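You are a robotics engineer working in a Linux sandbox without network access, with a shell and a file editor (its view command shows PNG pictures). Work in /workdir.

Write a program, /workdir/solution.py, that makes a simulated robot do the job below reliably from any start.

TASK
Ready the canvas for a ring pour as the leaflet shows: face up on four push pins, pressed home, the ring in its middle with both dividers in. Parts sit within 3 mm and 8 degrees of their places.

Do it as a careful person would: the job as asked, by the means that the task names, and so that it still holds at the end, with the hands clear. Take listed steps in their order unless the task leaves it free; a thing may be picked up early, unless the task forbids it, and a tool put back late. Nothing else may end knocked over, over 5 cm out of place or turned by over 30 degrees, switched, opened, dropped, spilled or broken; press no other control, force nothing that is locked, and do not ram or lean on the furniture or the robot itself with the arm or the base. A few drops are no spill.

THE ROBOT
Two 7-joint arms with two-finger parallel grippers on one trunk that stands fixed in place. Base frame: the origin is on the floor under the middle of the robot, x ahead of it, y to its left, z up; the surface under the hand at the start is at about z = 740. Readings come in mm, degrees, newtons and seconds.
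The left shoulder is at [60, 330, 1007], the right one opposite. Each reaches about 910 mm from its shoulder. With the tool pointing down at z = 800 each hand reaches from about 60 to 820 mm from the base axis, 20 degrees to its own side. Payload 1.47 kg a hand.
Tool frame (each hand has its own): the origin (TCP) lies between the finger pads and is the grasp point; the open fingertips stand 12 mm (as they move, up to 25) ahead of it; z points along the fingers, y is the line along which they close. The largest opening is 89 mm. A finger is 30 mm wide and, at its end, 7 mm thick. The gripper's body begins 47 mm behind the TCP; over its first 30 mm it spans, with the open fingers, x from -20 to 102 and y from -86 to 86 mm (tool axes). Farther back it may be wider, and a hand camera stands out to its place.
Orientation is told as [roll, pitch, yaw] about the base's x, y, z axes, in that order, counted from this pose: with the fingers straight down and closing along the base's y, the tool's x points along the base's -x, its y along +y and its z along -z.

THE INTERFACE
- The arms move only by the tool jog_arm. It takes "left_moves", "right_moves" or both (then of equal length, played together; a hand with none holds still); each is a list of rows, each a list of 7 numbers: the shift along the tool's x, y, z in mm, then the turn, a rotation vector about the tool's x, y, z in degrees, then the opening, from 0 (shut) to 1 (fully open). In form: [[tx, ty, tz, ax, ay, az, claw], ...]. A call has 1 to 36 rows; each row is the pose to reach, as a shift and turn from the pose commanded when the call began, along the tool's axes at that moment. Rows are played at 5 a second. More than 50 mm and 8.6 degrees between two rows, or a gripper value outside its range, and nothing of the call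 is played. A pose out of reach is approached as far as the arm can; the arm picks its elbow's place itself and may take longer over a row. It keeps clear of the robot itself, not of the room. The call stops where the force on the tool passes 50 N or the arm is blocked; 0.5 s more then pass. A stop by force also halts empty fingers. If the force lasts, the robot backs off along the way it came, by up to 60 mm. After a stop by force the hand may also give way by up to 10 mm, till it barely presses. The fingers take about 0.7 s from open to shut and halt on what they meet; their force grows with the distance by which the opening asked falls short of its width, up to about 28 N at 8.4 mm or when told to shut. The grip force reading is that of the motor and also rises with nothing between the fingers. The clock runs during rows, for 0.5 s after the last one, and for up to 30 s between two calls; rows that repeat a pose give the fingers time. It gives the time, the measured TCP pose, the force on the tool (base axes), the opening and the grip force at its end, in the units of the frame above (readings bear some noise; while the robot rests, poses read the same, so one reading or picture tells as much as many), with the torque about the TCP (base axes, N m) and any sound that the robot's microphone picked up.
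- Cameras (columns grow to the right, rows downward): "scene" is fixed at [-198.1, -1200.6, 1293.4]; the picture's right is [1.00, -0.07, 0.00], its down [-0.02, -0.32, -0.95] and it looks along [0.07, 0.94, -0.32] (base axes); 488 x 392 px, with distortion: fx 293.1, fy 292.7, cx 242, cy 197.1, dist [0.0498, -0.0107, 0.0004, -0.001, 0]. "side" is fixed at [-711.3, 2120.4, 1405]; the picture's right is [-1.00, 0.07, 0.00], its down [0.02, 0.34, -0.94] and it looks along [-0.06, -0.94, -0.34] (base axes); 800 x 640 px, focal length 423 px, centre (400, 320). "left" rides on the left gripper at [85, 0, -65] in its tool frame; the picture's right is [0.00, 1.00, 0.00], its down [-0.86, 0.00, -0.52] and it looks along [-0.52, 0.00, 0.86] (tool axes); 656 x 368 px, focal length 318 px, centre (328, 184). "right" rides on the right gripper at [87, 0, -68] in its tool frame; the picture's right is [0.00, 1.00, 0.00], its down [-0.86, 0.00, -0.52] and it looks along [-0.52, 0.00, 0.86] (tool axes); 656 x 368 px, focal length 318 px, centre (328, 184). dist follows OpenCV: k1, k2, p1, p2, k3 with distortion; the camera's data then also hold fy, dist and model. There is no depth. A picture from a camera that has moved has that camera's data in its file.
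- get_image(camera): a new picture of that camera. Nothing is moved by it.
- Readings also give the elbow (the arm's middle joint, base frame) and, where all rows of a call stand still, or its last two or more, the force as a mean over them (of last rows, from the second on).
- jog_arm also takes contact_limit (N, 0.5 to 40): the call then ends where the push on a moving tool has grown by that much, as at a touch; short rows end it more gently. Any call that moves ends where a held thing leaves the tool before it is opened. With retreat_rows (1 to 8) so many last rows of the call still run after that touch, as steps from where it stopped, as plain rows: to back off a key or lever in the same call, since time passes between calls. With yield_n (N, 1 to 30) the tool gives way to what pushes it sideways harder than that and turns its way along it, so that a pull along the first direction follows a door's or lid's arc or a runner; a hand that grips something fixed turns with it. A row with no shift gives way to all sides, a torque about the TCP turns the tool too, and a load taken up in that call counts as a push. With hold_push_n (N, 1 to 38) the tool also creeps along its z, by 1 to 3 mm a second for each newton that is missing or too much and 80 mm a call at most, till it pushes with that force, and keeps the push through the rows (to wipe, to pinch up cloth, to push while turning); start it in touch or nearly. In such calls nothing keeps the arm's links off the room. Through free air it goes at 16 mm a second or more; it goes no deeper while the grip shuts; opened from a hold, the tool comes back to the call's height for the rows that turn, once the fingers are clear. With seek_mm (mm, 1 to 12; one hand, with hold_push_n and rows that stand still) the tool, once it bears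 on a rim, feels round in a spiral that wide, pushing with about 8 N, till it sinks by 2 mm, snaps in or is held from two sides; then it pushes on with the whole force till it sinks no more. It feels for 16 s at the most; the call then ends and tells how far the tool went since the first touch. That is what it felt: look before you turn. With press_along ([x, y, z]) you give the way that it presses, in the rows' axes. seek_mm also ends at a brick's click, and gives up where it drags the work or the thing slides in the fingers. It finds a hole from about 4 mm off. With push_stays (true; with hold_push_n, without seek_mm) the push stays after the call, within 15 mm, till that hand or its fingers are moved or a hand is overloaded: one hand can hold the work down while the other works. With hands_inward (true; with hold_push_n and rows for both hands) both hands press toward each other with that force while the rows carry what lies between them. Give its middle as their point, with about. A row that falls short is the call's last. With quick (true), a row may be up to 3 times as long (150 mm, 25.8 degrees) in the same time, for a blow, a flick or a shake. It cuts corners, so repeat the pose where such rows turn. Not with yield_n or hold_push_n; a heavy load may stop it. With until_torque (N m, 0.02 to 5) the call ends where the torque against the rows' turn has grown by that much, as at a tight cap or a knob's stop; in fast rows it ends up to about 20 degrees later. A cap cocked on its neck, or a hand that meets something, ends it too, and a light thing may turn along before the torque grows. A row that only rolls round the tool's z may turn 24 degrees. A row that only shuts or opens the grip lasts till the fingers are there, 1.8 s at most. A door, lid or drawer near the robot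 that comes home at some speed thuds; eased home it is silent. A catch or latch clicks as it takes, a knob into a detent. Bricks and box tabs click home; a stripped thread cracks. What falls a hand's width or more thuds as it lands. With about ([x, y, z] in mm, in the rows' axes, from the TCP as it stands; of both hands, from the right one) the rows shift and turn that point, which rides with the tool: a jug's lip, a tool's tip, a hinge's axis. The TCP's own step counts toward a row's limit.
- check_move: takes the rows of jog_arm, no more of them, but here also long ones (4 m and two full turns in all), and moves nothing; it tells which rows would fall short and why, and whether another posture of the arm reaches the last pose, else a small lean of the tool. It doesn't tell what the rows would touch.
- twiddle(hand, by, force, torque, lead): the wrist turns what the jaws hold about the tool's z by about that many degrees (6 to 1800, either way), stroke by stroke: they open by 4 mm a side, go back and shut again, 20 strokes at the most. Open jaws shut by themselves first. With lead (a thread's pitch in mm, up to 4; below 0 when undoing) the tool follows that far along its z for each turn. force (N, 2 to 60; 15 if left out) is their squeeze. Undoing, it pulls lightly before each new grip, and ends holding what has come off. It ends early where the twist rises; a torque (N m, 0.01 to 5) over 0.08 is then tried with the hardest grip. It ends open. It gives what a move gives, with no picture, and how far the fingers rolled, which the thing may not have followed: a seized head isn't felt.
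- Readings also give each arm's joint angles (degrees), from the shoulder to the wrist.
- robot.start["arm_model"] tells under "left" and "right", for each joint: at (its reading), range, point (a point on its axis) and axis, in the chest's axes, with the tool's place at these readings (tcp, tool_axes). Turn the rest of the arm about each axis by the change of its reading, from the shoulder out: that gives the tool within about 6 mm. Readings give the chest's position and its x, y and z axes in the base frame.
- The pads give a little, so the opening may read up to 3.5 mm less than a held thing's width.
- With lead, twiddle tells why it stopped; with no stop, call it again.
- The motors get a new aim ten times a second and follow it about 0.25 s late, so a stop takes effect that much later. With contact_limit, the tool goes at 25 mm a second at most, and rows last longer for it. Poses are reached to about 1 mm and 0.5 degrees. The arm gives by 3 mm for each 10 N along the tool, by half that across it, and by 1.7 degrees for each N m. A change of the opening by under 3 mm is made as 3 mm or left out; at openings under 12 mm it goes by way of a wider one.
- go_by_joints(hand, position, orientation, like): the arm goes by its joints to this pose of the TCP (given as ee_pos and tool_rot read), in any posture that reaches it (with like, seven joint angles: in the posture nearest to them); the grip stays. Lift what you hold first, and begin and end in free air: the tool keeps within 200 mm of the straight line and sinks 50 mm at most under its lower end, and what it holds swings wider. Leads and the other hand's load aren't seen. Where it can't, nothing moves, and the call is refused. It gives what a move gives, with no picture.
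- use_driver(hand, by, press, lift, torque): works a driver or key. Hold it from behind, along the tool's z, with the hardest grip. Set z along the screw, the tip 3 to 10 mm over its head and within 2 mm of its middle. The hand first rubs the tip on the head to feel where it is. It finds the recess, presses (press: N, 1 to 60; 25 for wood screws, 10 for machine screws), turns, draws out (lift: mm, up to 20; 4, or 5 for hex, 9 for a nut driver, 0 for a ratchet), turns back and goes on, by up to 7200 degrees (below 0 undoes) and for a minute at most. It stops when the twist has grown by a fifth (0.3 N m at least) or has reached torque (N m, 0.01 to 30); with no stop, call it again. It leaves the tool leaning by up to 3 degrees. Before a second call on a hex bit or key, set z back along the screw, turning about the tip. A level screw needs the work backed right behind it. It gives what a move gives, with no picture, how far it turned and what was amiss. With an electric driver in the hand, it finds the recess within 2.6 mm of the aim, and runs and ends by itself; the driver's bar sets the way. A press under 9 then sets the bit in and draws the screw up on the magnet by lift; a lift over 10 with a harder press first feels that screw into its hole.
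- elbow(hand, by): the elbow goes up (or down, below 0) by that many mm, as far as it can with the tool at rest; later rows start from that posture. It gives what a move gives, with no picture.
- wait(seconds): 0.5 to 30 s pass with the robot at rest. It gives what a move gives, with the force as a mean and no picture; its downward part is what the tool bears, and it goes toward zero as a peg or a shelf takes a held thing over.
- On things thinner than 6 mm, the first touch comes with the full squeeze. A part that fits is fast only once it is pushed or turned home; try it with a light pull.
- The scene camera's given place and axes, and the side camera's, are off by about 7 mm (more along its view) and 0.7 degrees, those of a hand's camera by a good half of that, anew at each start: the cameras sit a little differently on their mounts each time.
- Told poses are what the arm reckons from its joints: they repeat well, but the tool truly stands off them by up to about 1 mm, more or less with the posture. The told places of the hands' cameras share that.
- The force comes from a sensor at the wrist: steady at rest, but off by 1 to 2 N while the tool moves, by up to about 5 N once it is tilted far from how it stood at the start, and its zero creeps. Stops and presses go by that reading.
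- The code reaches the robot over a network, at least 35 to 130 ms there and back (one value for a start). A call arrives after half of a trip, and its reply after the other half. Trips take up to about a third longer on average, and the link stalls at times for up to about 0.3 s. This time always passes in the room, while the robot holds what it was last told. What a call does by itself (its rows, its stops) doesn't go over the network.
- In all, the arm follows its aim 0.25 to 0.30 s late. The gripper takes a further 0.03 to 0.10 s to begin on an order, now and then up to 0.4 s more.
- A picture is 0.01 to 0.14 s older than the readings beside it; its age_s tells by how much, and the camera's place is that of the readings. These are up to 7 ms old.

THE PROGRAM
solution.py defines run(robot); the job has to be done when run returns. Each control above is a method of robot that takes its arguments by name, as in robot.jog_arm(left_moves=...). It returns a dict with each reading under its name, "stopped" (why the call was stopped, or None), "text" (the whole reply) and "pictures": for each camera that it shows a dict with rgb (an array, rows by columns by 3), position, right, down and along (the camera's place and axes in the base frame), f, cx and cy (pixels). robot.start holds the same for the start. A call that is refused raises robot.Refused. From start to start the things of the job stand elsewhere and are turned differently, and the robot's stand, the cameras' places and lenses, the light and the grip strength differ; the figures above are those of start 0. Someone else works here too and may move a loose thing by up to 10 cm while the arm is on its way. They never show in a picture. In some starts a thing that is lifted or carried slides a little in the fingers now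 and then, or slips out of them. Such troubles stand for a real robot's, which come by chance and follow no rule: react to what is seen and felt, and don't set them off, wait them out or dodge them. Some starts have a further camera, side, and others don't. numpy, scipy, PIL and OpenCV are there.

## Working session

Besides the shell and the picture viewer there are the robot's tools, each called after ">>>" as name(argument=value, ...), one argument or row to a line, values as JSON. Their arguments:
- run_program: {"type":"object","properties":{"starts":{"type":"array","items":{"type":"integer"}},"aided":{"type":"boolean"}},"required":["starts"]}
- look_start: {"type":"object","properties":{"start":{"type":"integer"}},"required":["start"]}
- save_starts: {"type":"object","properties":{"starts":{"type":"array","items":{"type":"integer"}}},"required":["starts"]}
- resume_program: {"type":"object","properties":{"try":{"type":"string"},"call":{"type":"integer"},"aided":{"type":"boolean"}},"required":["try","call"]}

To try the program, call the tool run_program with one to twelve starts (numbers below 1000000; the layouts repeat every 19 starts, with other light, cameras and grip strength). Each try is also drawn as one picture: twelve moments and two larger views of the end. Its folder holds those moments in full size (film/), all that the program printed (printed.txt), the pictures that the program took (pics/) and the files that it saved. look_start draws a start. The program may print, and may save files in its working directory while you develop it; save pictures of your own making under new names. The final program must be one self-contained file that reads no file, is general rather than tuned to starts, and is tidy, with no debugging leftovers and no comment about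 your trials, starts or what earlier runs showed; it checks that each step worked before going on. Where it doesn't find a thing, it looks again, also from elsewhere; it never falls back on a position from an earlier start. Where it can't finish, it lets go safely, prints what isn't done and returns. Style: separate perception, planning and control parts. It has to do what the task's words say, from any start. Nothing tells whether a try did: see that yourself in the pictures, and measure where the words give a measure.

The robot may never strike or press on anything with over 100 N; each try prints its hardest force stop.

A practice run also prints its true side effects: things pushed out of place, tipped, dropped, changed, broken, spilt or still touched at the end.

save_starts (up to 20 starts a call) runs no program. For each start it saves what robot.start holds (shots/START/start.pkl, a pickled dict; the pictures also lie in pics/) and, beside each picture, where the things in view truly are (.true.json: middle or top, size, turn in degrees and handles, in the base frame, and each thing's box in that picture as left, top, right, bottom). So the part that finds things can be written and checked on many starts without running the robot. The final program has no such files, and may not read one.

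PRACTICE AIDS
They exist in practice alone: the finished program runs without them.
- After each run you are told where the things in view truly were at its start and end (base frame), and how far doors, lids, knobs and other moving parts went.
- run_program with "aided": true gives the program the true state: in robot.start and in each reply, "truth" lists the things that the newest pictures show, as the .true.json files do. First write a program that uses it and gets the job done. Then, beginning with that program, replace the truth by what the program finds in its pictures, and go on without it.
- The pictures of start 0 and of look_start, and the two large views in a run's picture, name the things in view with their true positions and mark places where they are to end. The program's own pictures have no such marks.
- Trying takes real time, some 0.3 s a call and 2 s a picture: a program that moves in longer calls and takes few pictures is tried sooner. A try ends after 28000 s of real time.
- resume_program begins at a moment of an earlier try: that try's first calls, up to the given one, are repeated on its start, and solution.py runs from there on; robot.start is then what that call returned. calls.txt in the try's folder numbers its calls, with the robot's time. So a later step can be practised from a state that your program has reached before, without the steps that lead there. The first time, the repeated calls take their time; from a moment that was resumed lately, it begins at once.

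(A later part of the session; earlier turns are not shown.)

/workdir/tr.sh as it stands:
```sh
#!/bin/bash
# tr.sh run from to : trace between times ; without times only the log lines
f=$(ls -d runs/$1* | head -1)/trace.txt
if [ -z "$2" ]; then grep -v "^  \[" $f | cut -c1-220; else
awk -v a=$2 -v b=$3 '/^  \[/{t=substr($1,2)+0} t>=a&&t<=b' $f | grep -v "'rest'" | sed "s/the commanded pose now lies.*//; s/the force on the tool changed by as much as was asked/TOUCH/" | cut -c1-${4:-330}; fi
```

View /workdir/runs/012_start0/film.png

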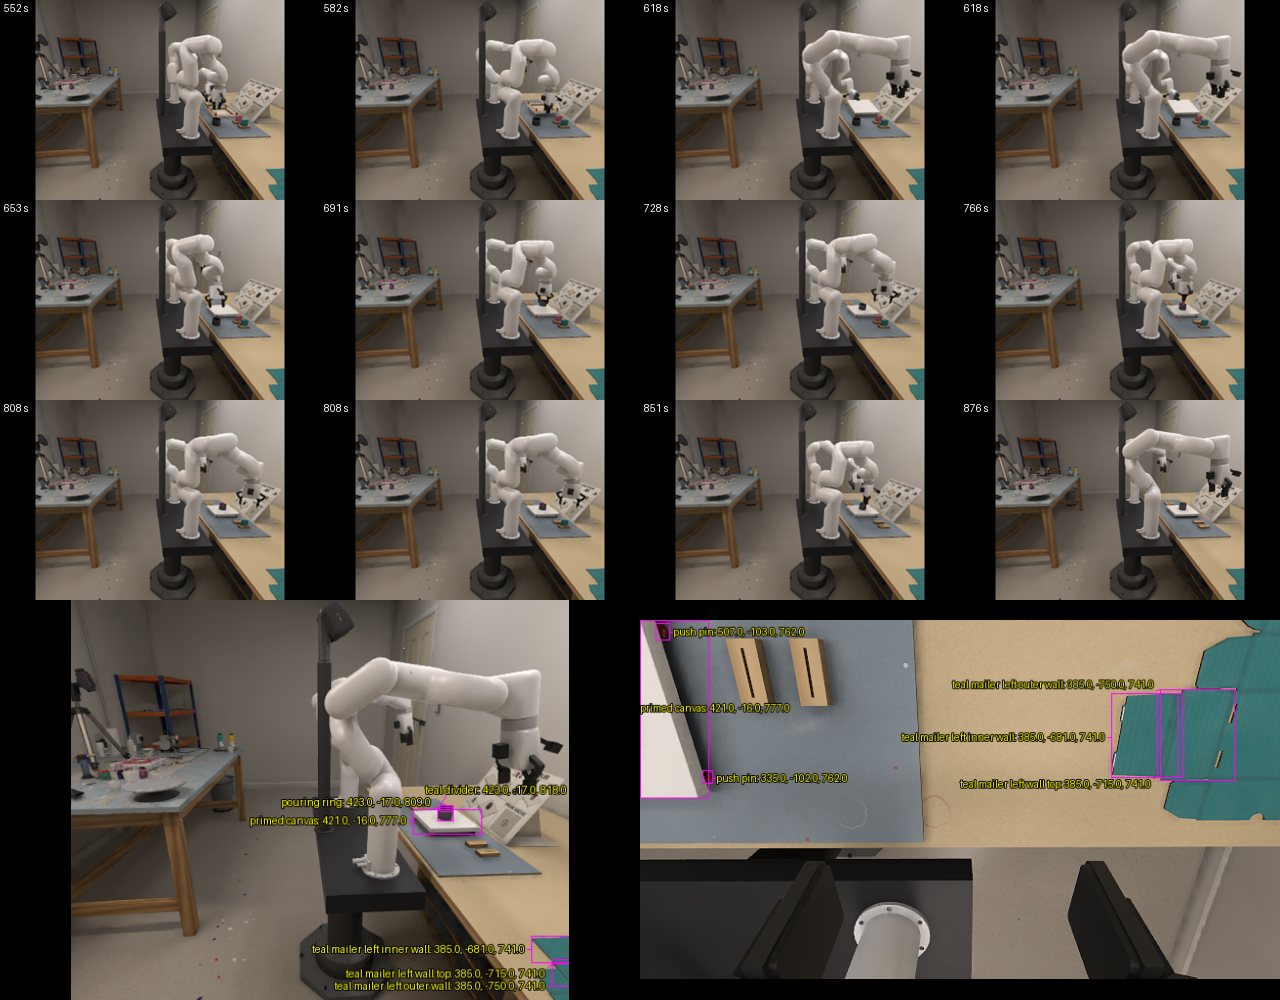

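```bash
cd /workdir && ./tr.sh 012; cat runs/012_start0/printed.txt; cat src/a_head.py src/a_const.py src/b_geom.py src/c_vision.py
```

```text
CHECKPOINT 7 712.6
ring error [ 0.05 -0.57 46.23] -0.6681612507734869
plate [ 462.11 -201.04  807.1 ] [ 1.   -0.   -0.01] [-0.01 -0.01 -1.  ] 0.9410458711919217
held right [ 0.18  0.97 14.78] [ 0.   -0.01  1.  ] change [-0.32  0.97  1.34] [ 0.31  0.37 -0.9 ] 0.92
ring [421.76 -17.56 832.1 ] 0.65 grooves 2.8 -0.48136155240872786
off [-0.75 -0.36 11.68] [ 0.02 -0.31  0.18]
short 1.3198122381422763
face [421.41 -16.82 786.05] -0.1650367405644839 0.9375
ring [422.72 -18.25 831.71] 0.83 grooves 3.1 -1.268516979835589
shown pink [[np.float64(1.0), np.float64(1.0)], [np.float64(1.0), np.float64(0.125)]] 0.4430451125947645 [ 0.02 -0.09  2.43]
shown teal [[np.float64(0.0), np.float64(0.0)], [np.float64(0.0), np.float64(0.0)]] 0.0 [0. 0. 0.]
CHECKPOINT 8 793.2
ring error [ 1.31 -1.42 45.66] -1.1034802392711072
plate [ 461.86 -271.04  806.86] [ 1. -0. -0.] [-0.   -0.01 -1.  ] 0.9519684035123742
held right [-19.65   0.41  13.75] [-0.    0.01  1.  ] change [-0.24  0.41  1.06] [-0.82  0.06 -0.86] 0.88
ring [422.43 -18.44 831.72] 0.67 grooves 1.31 -1.2082412927647286
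off [ 0.01 -0.73 -1.38] [-0.02  0.13  0.07]
short 1.2778425719571942
face [421.3  -17.   786.05] -0.1521047974754815 0.9375
ring [422.47 -18.19 831.46] 0.82 grooves 1.4 -1.653287458183293
shown pink [[np.float64(1.0), np.float64(1.0)], [np.float64(1.0), np.float64(0.0)]] 0.4326847352993738 [0.52 0.02 2.02]
shown teal [[np.float64(1.0), np.float64(1.0)], [np.float64(1.0), np.float64(0.0)]] 0.4486290712612252 [0.04 0.39 1.62]
CHECKPOINT 9 868.9
ring error [ 1.17 -1.18 45.41] -1.501182660707812
CHECKPOINT 10 870.0
"""Ready a canvas for a ring pour.

One hand picks each lying push pin and passes it to the other, which presses it into a corner of
the frame. The hands then turn the canvas over between them, the ring goes into the middle, and
the pink and the teal divider go into the ring. All lengths are mm, in the robot's base frame.
"""
import copy
from dataclasses import dataclass

import cv2
import numpy as np
from scipy import ndimage
from scipy.optimize import least_squares
from scipy.spatial import cKDTree
from scipy.spatial.transform import Rotation

# The things of the job
TABLE_Z, BOARD_Z = 740.0, 746.0
BOARD_HALF = np.array([167.5, 380.0])
BLOCK_HALF, BLOCK_HEIGHT = 42.0, 12.0
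BLOCK_ON_BOARD = 230.0                      # how far the wooden block stands left of the board's middle
CANVAS_HALF, CANVAS_HEIGHT = 101.6, 18.0
WOOD_HALF, WELL_HALF, HOLE_HALF = 92.6, 73.5, 86.3
CLOTH = 1.5
PIN_PROFILE = np.array([[-20.5, 7.95], [-17.6, 7.95], [-15.2, 5.7],    # (place on the axis, radius), head first
                        [-4.0, 6.0], [-1.55, 9.45], [1.55, 9.45]])
PIN_HEAD, (PIN_SEAT, PIN_RADIUS), PIN_TIP = PIN_PROFILE[0, 0], PIN_PROFILE[-1], 11.55
PIN_LENGTH = PIN_SEAT - PIN_HEAD            # what stands out of the frame
RING_RADIUS, RING_HEIGHT = 28.9, 46.0
RIB_HALF, RIB_SPAN = 4.0, (22.0, 25.0)        # the ribs to each side of a groove, at the ring's top
DIVIDER_HALF, DIVIDER_HEIGHT, DIVIDER_THICKNESS = 25.5, 60.0, 2.4
DIVIDER_TURNS = {"pink": -90.0, "teal": 0.0}    # the way that each runs across the canvas
STAND_HALF, STAND_HEIGHT = (35.5, 16.0), 16.0

# The grippers
FULL_OPENING = 89.0
PAD_HALF = 15.0
FINGER_REACH = np.array([[0, 19, 30, 45, 60, 70, 89], [24.5, 25.3, 25.1, 23.7, 21.2, 18.8, 12.5]])
CAMERA_PLACE = np.array([86.0, 0.0, -66.5])
CAMERA_SIGHT = np.array([-0.517, 0.0, 0.856])
TRAVEL_Z = 880.0


# ======================================================================================
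# Geometry
# ======================================================================================

EX, EY, EZ = np.eye(3)
TOOL_DOWN = np.diag([-1.0, 1.0, -1.0])


class Miss(Exception):
    """A step went wrong, and may be tried again after a new look."""


def unit(v):
    v = np.asarray(v, float)
    return v / np.linalg.norm(v)


def heading(degrees):
    a = np.radians(degrees)
    return np.array([np.cos(a), np.sin(a), 0.0])


def bearing(v):
    return np.degrees(np.arctan2(v[1], v[0]))


def wrap(degrees, period=360.0):
    return (degrees + period / 2) % period - period / 2


def turn(axis, degrees):
    return Rotation.from_rotvec(unit(axis) * np.radians(degrees)).as_matrix()


def rotvec(matrix):
    return Rotation.from_matrix(matrix).as_rotvec(degrees=True)


def frame(z, x):
    """Axes (as columns) with the given z, and x as near to the given one as may be."""
    z = unit(z)
    x = unit(x - z * np.dot(x, z))
    return np.column_stack([x, np.cross(z, x), z])


def tool_axes(yaw, pitch=0.0, roll=0.0):
    return Rotation.from_euler("xyz", [roll, pitch, yaw], degrees=True).as_matrix() @ TOOL_DOWN


def at_height(point, z):
    return np.array([point[0], point[1], z], float)




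def level(v):
    return unit(at_height(v, 0.0))


def gap(a, b):
    """The distance between two places, seen from above."""
    return np.linalg.norm((np.asarray(a) - b)[..., :2], axis=-1)


# ======================================================================================
# Perception: cameras
# ======================================================================================

class Mount:
    """How a hand camera truly sits, as a correction to what the robot tells of it."""

    SPREAD = np.array([4.0, 4.0, 6.0, 0.6, 0.6, 0.6, 0.01])

    def __init__(self):
        self.error = np.zeros(7)    # shift, turn (degrees), relative focal length
        self.gains = np.ones(3, np.float32)    # white balance


class View:
    """A picture, with its camera's place and the corners of the gripper's parts that stand before it."""

    def __init__(self, picture, mount, offset=0.0, fingers=()):
        rgb = np.asarray(picture["rgb"])
        self.focal, self.centre = float(picture["f"]), np.array([picture["cx"], picture["cy"]], float)
        if picture.get("dist") is not None:
            lens = np.array([[self.focal, 0, self.centre[0]], [0, picture.get("fy", self.focal), self.centre[1]], [0, 0, 1]])
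            ideal = lens.copy()
            ideal[1, 1] = self.focal
            rgb = cv2.undistort(rgb, lens, np.asarray(picture["dist"], float), None, ideal)
        self.rgb = rgb.astype(np.float32)
        self.told_position = np.array(picture["position"], float) - offset
        self.told_axes = Rotation.from_matrix(
            np.column_stack([picture["right"], picture["down"], picture["along"]])).as_matrix()
        self.grey = self.rgb.mean(axis=2)
        shades = np.log(cv2.GaussianBlur(self.rgb, (0, 0), 0.7) * mount.gains + 8)
        self.red, self.blue = shades[..., 0] - shades[..., 1], shades[..., 2] - shades[..., 1]    # each against green
        self.mount, self.fingers = mount, fingers

    def camera(self):
        error = self.mount.error
        axes = self.told_axes @ Rotation.from_rotvec(error[3:6], degrees=True).as_matrix()
        return self.told_position + self.told_axes @ error[:3], axes, self.focal * (1 + error[6])

    @property
    def position(self):
        return self.camera()[0]

    def project(self, points):
        position, axes, focal = self.camera()
        local = (np.asarray(points) - position) @ axes
        return self.centre - 0.5 + focal * local[..., :2] / np.maximum(local[..., 2:], 1.0)

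    def scale(self, point):
        """Pixels to a mm at that place."""
        return self.focal / np.linalg.norm(point - self.position)

    def rays(self, pixels):
        _, axes, focal = self.camera()
        flat = (np.asarray(pixels, float) - self.centre + 0.5) / focal
        rays = np.concatenate([flat, np.ones_like(flat[..., :1])], -1) @ axes.T
        return rays / np.linalg.norm(rays, axis=-1, keepdims=True)

    def on_level(self, pixels, z):
        rays, position = self.rays(pixels), self.position
        return position + rays * (z - position[2]) / np.minimum(rays[..., 2:], -1e-3)

    def holds(self, pixels, border=3):
        height, width = self.rgb.shape[:2]
        return ((pixels[..., 0] > border) & (pixels[..., 0] < width - 1 - border)
                & (pixels[..., 1] > border) & (pixels[..., 1] < height - 1 - border))

    def plan(self, image, centre, reach, step, fill=0.0):
        """The image as a square map of the level through centre: rows along x, columns along y."""
        ticks = np.arange(-reach, reach + step / 2, step)
        grid = np.stack(np.meshgrid(ticks, ticks, [0.0], indexing="ij"), -1)[:, :, 0] + centre
        pixels = self.project(grid).astype(np.float32)
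        return cv2.remap(image, pixels[..., 0], pixels[..., 1], cv2.INTER_LINEAR, borderValue=fill), grid

    def colours(self, pixels):
        return np.stack([sample(self.rgb[..., c], pixels) for c in range(3)], -1)

    def cover(self, hulls, shape, origin=(0, 0)):
        """The pixels that convex solids cover."""
        mask = np.zeros(shape, np.uint8)
        for hull in hulls:
            corners = np.round(np.clip(self.project(hull) - origin, -3000, 3000) * 8).astype(np.int32)
            cv2.fillConvexPoly(mask, cv2.convexHull(corners), 1, shift=3)
        return mask

    def on_finger(self, pixels):
        """Whether pixels are as dark as the grippers' fingers."""
        return sample(self.grey, pixels) < 0.33 * np.median(self.grey)


def sample(image, pixels):
    return ndimage.map_coordinates(image, [pixels[..., 1], pixels[..., 0]], order=1, mode="nearest")


def find_edges(view, image, points, tangents, outwards, reach, least):
    """Where the image rises most steeply, going outwards across a model's edge.

    Gives the pixels, the edge's normals in the picture, and which of the points have such a rise.
    """
    pixels = view.project(points)
    along = view.project(points + 0.1 * tangents) - pixels
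    along /= np.linalg.norm(along, axis=1, keepdims=True) + 1e-9
    normals = along[:, ::-1] * [1, -1]
    normals *= np.sign(np.sum(normals * (view.project(points + 0.1 * outwards) - pixels), 1))[:, None]
    steps = np.arange(-reach - 3, reach + 3.01, 0.25)
    spots = (pixels[:, None, None] + normals[:, None, None] * steps[:, None, None]
             + along[:, None, None] * np.arange(-1.5, 1.6, 1.0)[:, None])
    slope = 4 * ndimage.gaussian_filter1d(sample(image, spots).mean(2), 3.0, axis=1, order=1, mode="nearest")
    peak = 12 + np.argmax(slope[:, 12:-12], axis=1)
    before, top, after = (slope[np.arange(len(peak)), peak + k] for k in (-1, 0, 1))
    offset = steps[peak] + 0.125 * np.clip((after - before) / np.maximum(2 * top - before - after, 1e-9), -1, 1)
    found = pixels + normals * offset[:, None]
    return found, normals, (top > least) & (top >= before) & (top >= after) & view.holds(found)


def colour_step(view, found, normals):
    """Moves edge pixels to where the colour is half way between that of the two sides."""
    steps = np.arange(-2.5, 2.51, 0.25)
    colours = view.colours(found[:, None] + normals[:, None] * steps[:, None])
    change = colours[:, -1] - colours[:, 0]
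    share = np.sum((colours - colours[:, :1]) * change[:, None], -1) / (np.sum(change ** 2, -1)[:, None] + 1e-6)
    return found + normals * (2.625 - 0.25 * np.clip(share, 0, 1).sum(1))[:, None]


def edge_misfit(view, points, found, normals):
    return np.sum((view.project(points) - found) * normals, axis=1)


# ======================================================================================
# Perception: the canvas
# ======================================================================================

class Square:
    """A level square: the middle of its top face, and its turn."""

    def __init__(self, centre, yaw):
        self.centre, self.yaw = np.array(centre, float), float(yaw)

    @property
    def axes(self):
        return turn(EZ, self.yaw)

    def moved(self, by):
        return Square(self.centre + by[:3], self.yaw + by[3])

    def point(self, x, y, z=0.0):
        return self.centre + self.axes @ [x, y, z]

    def local(self, points):
        return (np.asarray(points) - self.centre) @ self.axes

    def within(self, point, half):
        return bool(np.all(np.abs(self.local(point)[:2]) < half))

    def top(self, half, inner=-1.0):
        """Points all over a top face of that half size, leaving out a hole of the half size inner."""
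        ticks = [np.linspace(-h, h, int(h / 2) + 2) for h in np.broadcast_to(half, 2)]
        grid = np.stack(np.meshgrid(*ticks, [0.0]), -1).reshape(-1, 3)
        return self.centre + grid[np.abs(grid).max(1) > inner] @ self.axes.T

    def outline(self, half, count=18):
        """Points round a square of that half side, with their tangents and outward directions."""
        spots = np.linspace(-half + 8, half - 8, count)
        outwards = np.repeat([heading(self.yaw + 90 * k) for k in range(4)], count, axis=0)
        tangents = np.cross(EZ, outwards)
        return self.centre + half * outwards + np.tile(spots, 4)[:, None] * tangents, tangents, outwards


def match_square(view, image, z, zones, step=3.0):
    """The best match of a square pattern on a level. zones: (from, to, value) by distance from its middle."""
    middle = view.on_level(view.centre, z)
    plan, grid = view.plan(image, middle, 450, step, fill=float(np.median(image)))
    size = int(max(zone[1] for zone in zones) * 1.42 / step)
    ticks = np.arange(-size, size + 1) * step
    x, y = np.meshgrid(ticks, ticks, indexing="ij")
    best = (-1.0, None)
    for yaw in range(-45, 45, 3):
        c, s, _ = heading(yaw)
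        distance = np.maximum(abs(x * c + y * s), abs(y * c - x * s))
        pattern, mask = np.zeros(x.shape, np.float32), np.zeros(x.shape, np.float32)
        for near, far, value in zones:
            zone = (distance >= near) & (distance < far)
            pattern[zone], mask[zone] = value, 1
        pattern = (pattern - pattern[mask > 0].mean()) * mask
        total, squares = (cv2.matchTemplate(p, mask, cv2.TM_CCORR) for p in (plan, plan * plan))
        spread = np.maximum(squares - total * total / mask.sum(), 0) + mask.sum() * 0.03 ** 2
        score = cv2.matchTemplate(plan, pattern, cv2.TM_CCORR) / np.sqrt(spread * np.sum(pattern ** 2))
        i, j = np.unravel_index(np.argmax(score), score.shape)
        if score[i, j] > best[0]:
            best = (float(score[i, j]), Square(grid[i + size, j + size], yaw))
    return best


def spot_frame(view):
    """The face-down canvas, roughly: a wooden square between white cloth. Gives (score, square)."""
    return match_square(view, view.red - view.blue, BOARD_Z + CANVAS_HEIGHT,
                        [(0, WELL_HALF - 12, 0.0), (WELL_HALF + 2, WOOD_HALF - 2, 1.0), (WOOD_HALF + 2, 108, -0.1)])


def spot_face(view):
    """The face-up canvas, roughly: a plain white square on the blue board. Gives (score, square)."""
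    shade = np.log(np.maximum(view.grey, np.percentile(view.grey, 40)) + 8)
    return match_square(view, shade, BOARD_Z + PIN_LENGTH + CANVAS_HEIGHT,
                        [(55, CANVAS_HALF - 3, 1.0), (CANVAS_HALF + 4, CANVAS_HALF + 18, 0.0)])


def spot_block(view):
    """The wooden block on the blue board, roughly. Gives (score, square)."""
    return match_square(view, view.blue, BOARD_Z + BLOCK_HEIGHT,
                        [(0, BLOCK_HALF - 2, 0.0), (BLOCK_HALF + 6, BLOCK_HALF + 26, 1.0)])


def frame_edges(view, square, reach):
    """Where the wood of the frame meets the cloth that is folded over it."""
    points, tangents, outwards = square.outline(WOOD_HALF)
    found, normals, good = find_edges(view, np.log(view.rgb[..., 2] + 8), points, tangents, outwards, reach, 0.05)
    warmth, grey = view.red - view.blue, view.grey
    inner, outer = (view.project(points + d * outwards) - view.project(points) + found for d in (-4.0, 4.0))
    good &= (sample(warmth, inner) - sample(warmth, outer) > 0.15) & (sample(grey, inner) > 0.4 * sample(grey, outer))
    return square.local(points), found, normals, good


def edges_on_board(view, square, reach, half, height):
    """The outline of a box against the board: its far top edges and its near bottom edges."""
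    points, tangents, outwards = square.outline(half)
    points[np.sum((view.position - points) * outwards, 1) > 0, 2] -= height
    blueness = view.blue - view.red
    found, normals, good = find_edges(view, blueness, points, tangents, outwards, reach, 0.025)
    found = colour_step(view, found, normals)
    good &= (sample(blueness, found + 4 * normals) > 0.1) & ~view.on_finger(found - 3 * normals)
    return square.local(points), found, normals, good


def block_edges(view, square, reach):
    return edges_on_board(view, square, reach, BLOCK_HALF, BLOCK_HEIGHT)


def face_edges(view, square, reach):
    return edges_on_board(view, square, reach, CANVAS_HALF, CANVAS_HEIGHT)


def fit_square(views, square, edges_of, reaches=(7, 3), mounts=(), loose=(1, 1, 0, 1)):
    """Fits a square, and the given mounts with it, to its edges in the views. loose: which of x, y, z, yaw.

    Gives the square and the share of its outline that was seen where it should be.
    """
    for reach in reaches:
        edges = [edges_of(view, square, reach) for view in views]
        begin = square

        def misfit(x):
            for k, mount in enumerate(mounts):
                mount.error = x[4 + 7 * k:11 + 7 * k].copy()
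            trial = begin.moved(x[:4] * loose)
            parts = [edge_misfit(view, trial.centre + points @ trial.axes.T, found, normals)[good]
                     for view, (points, found, normals, good) in zip(views, edges)]
            parts += [mount.error / Mount.SPREAD for mount in mounts]
            return np.concatenate(parts + [0.02 * x[:4]])

        guess = np.concatenate([np.zeros(4)] + [mount.error for mount in mounts])
        scale = np.concatenate([np.ones(4)] + [Mount.SPREAD for _ in mounts])
        x = least_squares(misfit, guess, loss="soft_l1", f_scale=0.7, x_scale=scale).x
        errors = misfit(x)[:sum(edge[3].sum() for edge in edges)]
        square = begin.moved(x[:4] * loose)
    return square, np.sum(np.abs(errors) < 1.2) / sum(len(edge[3]) for edge in edges)


def white_balance(views, square):
    """The gains that make the cloth inside the frame white."""
    points = np.concatenate([square.outline(half)[0] for half in (20, 35, 50)]) - [0, 0, 16]
    colours = np.concatenate([view.colours(view.project(points)) for view in views])
    white = np.median(colours / colours.mean(axis=1, keepdims=True), axis=0)
    return (1 / white).astype(np.float32)
```

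```bash
cd /workdir && cat src/d_parts.py src/e_kin.py
```

```text
# ======================================================================================
# Perception: pins, ring and dividers
# ======================================================================================

class Body:
    """A rigid part with a pose. Its kinds tell their shape (hulls, outline) and their colour."""

    def __init__(self, centre, axes):
        self.centre, self.axes = np.array(centre, float), axes
        self.support = 0.0    # how much of its outline the last fit found

    def placed(self, centre, axes=None):
        other = copy.copy(self)
        other.centre, other.axes = np.array(centre, float), self.axes if axes is None else axes
        return other

    def carried(self, old, new):
        """The part after the pose that it is fixed in has gone from old to new."""
        spin = new[1] @ old[1].T
        return self.placed(new[0] + spin @ (self.centre - old[0]), spin @ self.axes)

    def world(self, points):
        return self.centre + np.asarray(points) @ self.axes.T

    def circle(self, radius, height, count):
        angles = np.linspace(0, 2 * np.pi, count, endpoint=False)
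        return self.world(np.column_stack([radius * np.cos(angles), radius * np.sin(angles), np.full(count, height)]))

    @property
    def middle(self):
        points = np.concatenate(self.hulls())
        return (points.min(0) + points.max(0)) / 2

    def edges(self, view, reach):
        """The points of the outline that no finger covers or backs, and the edges found for them."""
        points, tangents, outwards = self.outline(view.position)
        found, normals, good = find_edges(view, -self.colour(view), points, tangents, outwards, reach, 0.05)
        found = colour_step(view, found, normals)
        free = ~view.on_finger(np.where(good[:, None], found, view.project(points)) + 2.5 * normals)
        return points[free], found[free], normals[free], good[free]

    def fit(self, views, reaches=(5, 3, 2, 2), firm=()):
        """The part fitted to its outline in the views. firm: the shifts (0-2) and turns (3-5) that are known."""
        weights = np.array([2.0 if k in firm else 0.04 for k in range(6)])
        x = np.zeros(6)

        def moved(x):
            return self.placed(self.world(x[:3]), self.axes @ Rotation.from_rotvec(x[3:], degrees=True).as_matrix())

        for reach in reaches:
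            begin = moved(x)
            edges = [begin.edges(view, reach) for view in views]

            def misfit(x):
                trial = moved(x)
                return np.concatenate([
                    edge_misfit(view, trial.world((points - begin.centre) @ begin.axes), found, normals)[good]
                    for view, (points, found, normals, good) in zip(views, edges)])

            def cost(x):
                errors = misfit(x)
                return np.r_[np.sign(errors) * 0.7 * np.sqrt(np.log1p((errors / 0.7) ** 2)), weights * x]

            x = least_squares(cost, x, max_nfev=15).x
        fitted = moved(x)
        looked = max(20 * len(views), sum(len(edge[3]) for edge in edges))
        fitted.support = np.sum(np.exp(-(misfit(x) / 0.8) ** 2)) / looked
        return fitted

    def match(self, view, reach, colour=None):
        """Slides the part across the view by up to reach mm, onto its colour. Gives (score, part)."""
        colour = self.colour(view) if colour is None else colour
        middle = self.middle
        spot, scale = view.project(middle), view.scale(middle)
        size = min(int(1.2 * np.abs(view.project(np.concatenate(self.hulls())) - spot).max()) + 4, 200)
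        reach, corner = int(reach * scale) + 1, np.round(np.clip(spot, -3000, 3000)).astype(int) - size
        body = view.cover(self.hulls(), (2 * size + 1,) * 2, corner).astype(np.float32)
        halo = cv2.dilate(body, np.ones((2 * (size // 8) + 3,) * 2)) - body
        shift = np.float32([[1, 0, reach - corner[0]], [0, 1, reach - corner[1]]])
        window = cv2.warpAffine(colour.astype(np.float32), shift, (2 * (size + reach) + 1,) * 2)
        score = cv2.matchTemplate(window, (body - 0.7 * halo) / max(body.sum(), 1), cv2.TM_CCORR)
        i, j = np.unravel_index(np.argmax(score), score.shape)
        found = view.position + view.rays(spot + [j - reach, i - reach]) * view.focal / scale
        return float(score[i, j]), self.placed(self.centre + found - middle)

    def triangulate(self, views, reach, firm=()):
        """The pose of the part, which is within reach of this one, from two or more views."""
        normal, target = 0.01 * np.eye(3), 0.01 * self.middle
        for view in views:
            middle = self.match(view, reach)[1].middle
            ray = unit(middle - view.position)
            across = np.eye(3) - np.outer(ray, ray)
            normal, target = normal + across, target + across @ middle
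        found = self.placed(self.centre + np.linalg.solve(normal, target) - self.middle)
        return max((guess.fit(views, firm=firm) for guess in (self, found)), key=lambda part: part.support)


class Pin(Body):
    """A push pin, from the middle of its wide flange; its z is the way that the needle points."""

    ON_FLOOR = (0, 4)

    @classmethod
    def lying(cls, middle, yaw, floor):
        flange = middle - (PIN_HEAD + PIN_SEAT) / 2 * heading(yaw)
        return cls(at_height(flange, floor + PIN_RADIUS), frame(heading(yaw) + 0.08 * EZ, EZ))

    @classmethod
    def seated(cls, hole):
        return cls(hole + PIN_SEAT * EZ, frame(-EZ, EX))

    @property
    def axis(self):
        return self.axes[:, 2]

    @property
    def middle(self):
        return self.along((PIN_HEAD + PIN_SEAT) / 2)

    def along(self, distance):
        return self.centre + distance * self.axis

    def hulls(self):
        rims = [self.circle(radius, height, 20) for height, radius in PIN_PROFILE]
        return [np.concatenate(pair) for pair in zip(rims, rims[1:])]

    def surface(self):
        return np.concatenate(self.hulls() + [[self.along(h) for h in np.linspace(PIN_SEAT, PIN_TIP, 5)]])

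    def outline(self, eye):
        """Points of the body's outline as seen from eye, with tangents and outward directions."""
        spokes = self.circle(1.0, 0.0, 40) - self.centre
        points, tangents, cores = [], [], []
        for k, core in ((0, 0), (1, 0), (4, 4), (5, 4)):
            points.append(self.along(PIN_PROFILE[k, 0]) + PIN_PROFILE[k, 1] * spokes)
            tangents.append(np.cross(self.axis, spokes))
            cores.append(np.tile(self.along(PIN_PROFILE[core:core + 2, 0].mean()), (len(spokes), 1)))
        beside = unit(np.cross(self.axis, self.centre - eye))
        for k, count in ((0, 2), (2, 7), (4, 2)):
            for h in np.linspace(PIN_PROFILE[k, 0], PIN_PROFILE[k + 1, 0], count + 2)[1:-1]:
                points.append(self.along(h) + np.interp(h, *PIN_PROFILE.T) * np.array([beside, -beside]))
                tangents.append([self.axis] * 2)
                cores.append([self.along(h)] * 2)
        points, tangents, cores = (np.concatenate(part) for part in (points, tangents, cores))
        rays = (points - eye) / np.linalg.norm(points - eye, axis=1, keepdims=True)
        outwards = np.cross(rays, tangents)
        strength = np.linalg.norm(outwards, axis=1)
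        outwards *= (np.sign(np.sum(outwards * (points - cores), 1)) / (strength + 1e-9))[:, None]
        probes = (points + 0.15 * outwards - self.centre)[:, None] + rays[:, None] * np.arange(-28, 28, 0.4)[:, None]
        heights = probes @ self.axis
        radii = np.sqrt(np.maximum(np.sum(probes ** 2, -1) - heights ** 2, 0))
        free = ~np.any(radii < np.interp(heights, *PIN_PROFILE.T, left=-1, right=-1), axis=1) & (strength > 0.4)
        return points[free], tangents[free], outwards[free]

    @staticmethod
    def colour(view):
        return np.clip((view.red + 0.6 * view.blue - 0.02) / 0.45, 0, 1)


class Ring(Body):
    """The pouring ring, from the middle of its top; its z is up and its x points at a groove."""

    UPRIGHT = (3, 4)

    @classmethod
    def standing(cls, place, floor, yaw=0.0):
        return cls(at_height(place, floor + RING_HEIGHT), turn(EZ, yaw))

    def hulls(self):
        return [np.concatenate([self.circle(RING_RADIUS, height, 24) for height in (0, -RING_HEIGHT)])]

    def surface(self):
        return np.concatenate([self.circle(RING_RADIUS, height, 48) for height in np.linspace(0, -RING_HEIGHT, 5)])

    def outline(self, eye):
        outwards = self.circle(1.0, 0.0, 60) - self.centre
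        points = self.centre + RING_RADIUS * outwards
        near = np.sum((eye - points) * outwards, 1) > 0
        points[near] -= RING_HEIGHT * self.axes[:, 2]
        return points, np.cross(self.axes[:, 2], outwards), outwards

    @staticmethod
    def colour(view):
        shade = np.log((cv2.GaussianBlur(view.grey, (0, 0), 0.7) + 8) / (np.percentile(view.grey, 70) + 8))
        return np.clip(-0.3 - 1.6 * shade, 0, 1) * (np.abs(view.red) < 0.3)

    def with_grooves(self, views):
        """The ring turned to its grooves, whose ribs show as pairs of bright lines. Gives (contrast, ring)."""
        yaws = np.arange(-45, 45, 0.5)
        ribs = np.array([[r, side * RIB_HALF, 0.0] for r in np.linspace(*RIB_SPAN, 6) for side in (-1, 1)])
        ribs = np.concatenate([ribs @ turn(EZ, 90 * k).T for k in range(4)])
        points = np.array([self.world(ribs @ turn(EZ, yaw).T) for yaw in yaws])
        score = np.zeros(len(yaws))
        for view in views:
            shade = np.log(view.grey + 8)
            ridges = cv2.GaussianBlur(shade, (0, 0), 0.7) - cv2.GaussianBlur(shade, (0, 0), 2.0)
            score += np.clip(sample(ridges, view.project(points)), -0.1, 0.1).mean(1)
        best = np.argmax(score)
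        rivals = score[np.abs(wrap(yaws - yaws[best], 90)) > 5]
        return (score[best] - rivals.max()) / score.std(), self.placed(self.centre, self.axes @ turn(EZ, yaws[best]))


class Divider(Body):
    """A divider, from the middle of its top edge; its x runs along that edge and its z down the plate."""

    def __init__(self, name, centre, axes, bare=DIVIDER_HEIGHT):
        super().__init__(centre, axes)
        self.name, self.bare = name, bare    # bare: how far down from its top it can be seen

    def hulls(self):
        return [self.world([[x, y, z] for x in (-DIVIDER_HALF, DIVIDER_HALF) for y in (-1, 1) for z in (0, self.bare)])]

    def surface(self):
        return self.world([[x, 0, z] for x in np.linspace(-DIVIDER_HALF, DIVIDER_HALF, 14) for z in (0, 15, 30)])

    def outline(self, eye):
        across = [x for x in np.linspace(-DIVIDER_HALF + 3, DIVIDER_HALF - 3, 16) if abs(x) > 6]
        down = np.arange(2.0, self.bare - 5, 2.5)
        rows = [([x, 0, 0], -EZ) for x in across]
        rows += [([side * DIVIDER_HALF, 0, z], side * EX) for z in down for side in (-1, 1)]
        if self.bare == DIVIDER_HEIGHT:
            rows += [([x, 0, DIVIDER_HEIGHT], EZ) for x in across]
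        points, outwards = self.world([row[0] for row in rows]), np.array([row[1] for row in rows]) @ self.axes.T
        normal = self.axes[:, 1] * np.sign((eye - self.centre) @ self.axes[:, 1] + 1e-9)
        rim_shows = np.sum((eye - points) * outwards, 1) > 0
        return points + np.where(rim_shows[:, None], -normal, normal), np.cross(normal, outwards), outwards

    def is_shown(self, views):
        """Whether the views show the divider's top edge in this place, and no higher."""
        along = [x for x in np.linspace(-22, 22, 12) if abs(x) > 7]
        shares = [[np.mean(sample(self.colour(view), view.project(self.world([[x, 0, z] for x in along]))) > 0.4)
                   for z in (1.5, -9.0)] for view in views]
        fitted = self.fit(views, (5, 3, 2), firm=(0, 1, 3, 4, 5))
        log("shown", self.name, shares, fitted.support, fitted.centre - self.centre)
        return fitted.support > 0.3 and abs(fitted.centre[2] - self.centre[2]) < 3.0

    def colour(self, view):
        if self.name == "pink":
            return np.clip((view.red + view.blue - 0.15) / 0.35, 0, 1)
        return np.clip((-view.red - 0.5 * view.blue - 0.1) / 0.25, 0, 1)


def spot_pins(view, scene):
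    """The middles of the pins in a view that aren't in the frame, roughly."""
    red, spots = Pin.colour(view), []
    count, labels = cv2.connectedComponents((red > 0.6).astype(np.uint8))
    pinkness = ndimage.mean(view.blue - 0.2 * view.red, labels, np.arange(count))
    red[pinkness[labels] > 0] = 0
    for pin in scene.seated_pins():
        red[cv2.dilate(view.cover(pin.hulls(), red.shape), np.ones((5, 5))) > 0] = 0
    for _ in range(12):
        depth = cv2.distanceTransform((red > 0.6).astype(np.uint8), cv2.DIST_L2, 3)
        if depth.max() < 2.5:
            break
        pixel = np.array(np.unravel_index(np.argmax(depth), depth.shape)[::-1], float)
        floor = scene.floor(view.on_level(pixel, BOARD_Z + PIN_RADIUS))
        middle = view.on_level(pixel, floor + PIN_RADIUS)
        score, pin = max((Pin.lying(middle, yaw, floor).match(view, 12, red) for yaw in range(0, 360, 30)),
                         key=lambda match: match[0])
        red[cv2.dilate(view.cover(pin.hulls(), red.shape), np.ones((3, 3))) > 0] = 0
        cv2.circle(red, tuple(int(v) for v in pixel), 2, 0, -1)
        if score > 0.55 and scene.board.within(middle, BOARD_HALF + 120):
            spots.append(view.on_level(view.project(pin.middle), floor + PIN_RADIUS))
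    return spots


def measure_loose_pin(views, middle, floor):
    """The pose of the pin that the first view shows at about that place."""
    matches = sorted((Pin.lying(middle, yaw, floor).match(views[0], 6) for yaw in range(0, 360, 15)),
                     key=lambda match: -match[0])
    best = matches[0][1]
    other_way = next(pin for _, pin in matches if pin.axis @ best.axis < -0.7)
    guesses = [Pin.lying(views[0].on_level(views[0].project(pin.middle), floor + PIN_RADIUS), bearing(pin.axis), floor)
               .fit(views[:1], (5, 3), Pin.ON_FLOOR) for pin in (best, other_way)]
    guesses.append(Pin(at_height(middle, floor - PIN_HEAD), np.eye(3)))
    return max((pin.triangulate(views, 10) for pin in guesses), key=lambda pin: pin.support)


def spot_ring(view, surface, half):
    """A ring that stands on a level surface of that half size, roughly, or None."""
    step, dark = 2.0, Ring.colour(view).astype(np.float32)
    dark[cv2.dilate(view.cover(view.fingers, dark.shape), np.ones((15, 15))) > 0] = 0
    plans = [view.plan(dark, surface.centre + rise * EZ, np.max(half) + 40, step) for rise in (RING_HEIGHT, 23, 3)]
    footprint, places = np.min([plan for plan, _ in plans], axis=0), plans[0][1][20:-20, 20:-20]
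    radius = step * np.hypot(*np.mgrid[-20:21, -20:21])
    wall, halo = (radius > 20) & (radius < RING_RADIUS - 1), (radius > RING_RADIUS + 3) & (radius < 40)
    score = cv2.matchTemplate(footprint, np.float32(wall / wall.sum() - halo / halo.sum()), cv2.TM_CCORR)
    score[np.any(np.abs(surface.local(places)[..., :2]) > half, axis=-1)] = 0
    i, j = np.unravel_index(np.argmax(score), score.shape)
    ring = Ring.standing(places[i, j], surface.centre[2]).fit([view], (4, 2), firm=(2, *Ring.UPRIGHT, 5))
    log("spot ring", score[i, j], ring.support, ring.centre)
    return ring if score[i, j] > 0.3 and score[i, j] + ring.support > 0.85 else None


def spot_divider(view, name, board):
    """A divider that stands on the board, roughly, or None."""
    plate = Divider(name, board.centre, frame(-EZ, board.axes[:, 0]), DIVIDER_HEIGHT - STAND_HEIGHT)
    count, labels, stats, middles = cv2.connectedComponentsWithStats((plate.colour(view) > 0.6).astype(np.uint8))
    pinkness = ndimage.mean(view.blue - 0.2 * view.red, labels, np.arange(count))
    found = []
    for label in range(1, count):
        place = view.on_level(middles[label], BOARD_Z + DIVIDER_HEIGHT - plate.bare / 2)
        if stats[label, cv2.CC_STAT_AREA] > 25 and pinkness[label] > 0 and board.within(place, BOARD_HALF):
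            guess = plate.placed(at_height(place, BOARD_Z + DIVIDER_HEIGHT)).match(view, 15)[1]
            top = view.on_level(view.project(guess.centre), BOARD_Z + DIVIDER_HEIGHT)
            found.append(plate.placed(top).fit([view], (4, 2), firm=(2, 3, 4)))
    return max((plate for plate in found if plate.support > 0.3), key=lambda plate: plate.support, default=None)


class Scene:
    """What is known of the things on the board."""

    CORNERS = ((1, 1), (-1, 1), (1, -1), (-1, -1))

    def __init__(self, canvas, block):
        self.canvas, self.block = canvas, block
        self.board = Square(block.point(0, -BLOCK_ON_BOARD, -BLOCK_HEIGHT), canvas.yaw)
        self.home = Square(at_height(canvas.centre, BOARD_Z), canvas.yaw)
        self.face_up = False
        self.filled = []     # the corners of the frame that have their pin
        self.loose = []      # the other pins
        self.ring = None
        self.dividers = {}   # those in their stands
        self.fitted = []     # the names of those in the ring
        self.stands = []

    def hole(self, corner):
        return self.canvas.point(corner[0] * HOLE_HALF, corner[1] * HOLE_HALF)

    def seated_pins(self):
        return [] if self.face_up else [Pin.seated(self.hole(corner)) for corner in self.filled]

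    def divider_seat(self, name):
        """A divider as it stands in the ring's grooves."""
        yaw = self.canvas.yaw + DIVIDER_TURNS[name]
        yaw += wrap(bearing(self.ring.axes[:, 0]) - yaw, 90)
        return Divider(name, at_height(self.ring.centre, self.canvas.centre[2] + DIVIDER_HEIGHT),
                       frame(-EZ, heading(yaw)), DIVIDER_HEIGHT - RING_HEIGHT)

    def ring_is_centred(self, tolerance):
        """Whether the ring is within so many mm of the canvas's middle, and turned by under 2.5 times as many degrees."""
        log("ring error", self.canvas.local(self.ring.centre), wrap(bearing(self.ring.axes[:, 0]) - self.canvas.yaw, 90))
        return (gap(self.ring.centre, self.canvas.centre) < tolerance
                and abs(wrap(bearing(self.ring.axes[:, 0]) - self.canvas.yaw, 90)) < 2.5 * tolerance)

    def floor(self, place):
        """The level on which a thing lies at that place."""
        if self.canvas.within(place, WELL_HALF) and not self.face_up:
            return BOARD_Z + CLOTH
        for square, half in [(self.canvas, CANVAS_HALF), (self.block, BLOCK_HALF), (self.board, BOARD_HALF)]:
            if square.within(place, half):
                return square.centre[2]
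        return TABLE_Z

    def obstacles(self, but=()):
        """Points on all that a hand may hit; the space beyond the board, where the leaflet leans, counts too."""
        y, z = np.meshgrid(np.arange(-400, 401, 12.0), np.arange(0, 271, 12.0))
        beyond = np.stack([BOARD_HALF[0] + 12 + 0.45 * z, y, z], -1).reshape(-1, 3)
        clouds = [self.board.centre + beyond @ self.board.axes.T, self.block.top(BLOCK_HALF)]
        clouds += [stand.top(STAND_HALF) for stand in self.stands]
        if self.canvas not in but:
            clouds.append(self.canvas.top(CANVAS_HALF, -1.0 if self.face_up else WELL_HALF - 3))
            clouds += [pin.surface() for pin in self.seated_pins()]
        parts = [*self.loose, *self.dividers.values(), self.ring]
        return np.concatenate(clouds + [part.surface() for part in parts if part is not None and part not in but])


# ======================================================================================
# Planning: the arms' reach
# ======================================================================================

class Kinematics:
    """The joint model of one arm, for choosing motions that stay within the joints' ranges."""

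    def __init__(self, start, name):
        model = start["arm_model"][name]
        chest, axes = np.array(start["chest position"]), np.array(start["chest axes"])
        self.zero = np.array(model["at"], float)
        self.limits = np.array(model["range"], float)
        self.points = chest + np.array(model["point"]) @ axes
        self.axes = np.array([unit(a) for a in np.array(model["axis"]) @ axes])
        self.tcp = chest + np.array(model["tcp"]) @ axes
        self.tool = Rotation.from_matrix((np.array(model["tool_axes"]) @ axes).T).as_matrix()

    def forward(self, joints):
        steps = Rotation.from_rotvec(self.axes * np.radians(joints - self.zero)[:, None]).as_matrix()
        rot, shift, points, axes = np.eye(3), np.zeros(3), [], []
        for step, point, axis in zip(steps, self.points, self.axes):
            points.append(rot @ point + shift)
            axes.append(rot @ axis)
            shift = shift + rot @ (point - step @ point)
            rot = rot @ step
        return rot @ self.tcp + shift, rot @ self.tool, np.array(points), np.array(axes)

    def solve(self, position, axes, joints):
        """Joint angles near the given ones for a pose, and whether they reach it."""
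        joints = np.array(joints, float)
        for _ in range(25):
            tcp, tool, points, joint_axes = self.forward(joints)
            error = np.r_[(position - tcp) / 300, np.radians(rotvec(axes @ tool.T))]
            if np.linalg.norm(error) < 1e-3:
                return joints, True
            jacobian = np.r_[np.cross(joint_axes, tcp - points).T / 300, joint_axes.T]
            step = jacobian.T @ np.linalg.solve(jacobian @ jacobian.T + 1e-4 * np.eye(6), error)
            joints += np.degrees(step * min(1.0, 0.3 / np.abs(step).max()))
        return joints, False

    def margin(self, joints):
        return min((joints - self.limits[:, 0]).min(), (self.limits[:, 1] - joints).min())

    def follow(self, poses, joints):
        """The joints at the end of a path, and their least distance from a limit on the way."""
        least = np.inf
        for position, axes in poses:
            joints, reached = self.solve(position, axes, joints)
            least = min(least, self.margin(joints) if reached else -360.0)
        return joints, least

    def natural(self, position, axes):
        """The elbow-up posture for a pose, or None where there is none."""
        shoulder = self.points[0]
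        swing = bearing(position - shoulder) * self.axes[0][2]
        seed = np.array([swing, 5.0, 0.0, 120.0, 0.0, 55.0, 0.0])
        begin = self.forward(seed)[:2]
        joints, least = self.follow(path_between(begin, (position, axes), 8), seed)
        joints[6] = wrap(joints[6])
        return joints if least > -360 else None

    def room(self, position, axes):
        """How many degrees the elbow-up posture for a pose keeps from the joints' limits."""
        joints = self.natural(position, axes)
        return -360.0 if joints is None else self.margin(joints)


def path_between(begin, end, count, laps=0, ease=False):
    """Poses from begin to end: straight, the tool's z swung the short way, with extra laps about it."""
    (p0, r0), (p1, r1) = begin, end
    swing, twist = swing_and_twist(r0, r1)
    shares = np.arange(1, count + 1) / count
    if ease:
        shares = shares - 0.6 * np.sin(2 * np.pi * shares) / (2 * np.pi)
    return [(p0 + (p1 - p0) * s,
             Rotation.from_rotvec(swing * s, degrees=True).as_matrix() @ r0 @ turn(EZ, (twist + 360 * laps) * s))
            for s in shares]


def swing_and_twist(r0, r1):
    normal = np.cross(r0[:, 2], r1[:, 2])
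    size = np.linalg.norm(normal)
    swing = normal / max(size, 1e-9) * np.degrees(np.arctan2(size, r0[:, 2] @ r1[:, 2]))
    rest = (Rotation.from_rotvec(swing, degrees=True).as_matrix() @ r0).T @ r1
    return swing, np.degrees(np.arctan2(rest[1, 0], rest[0, 0]))
```

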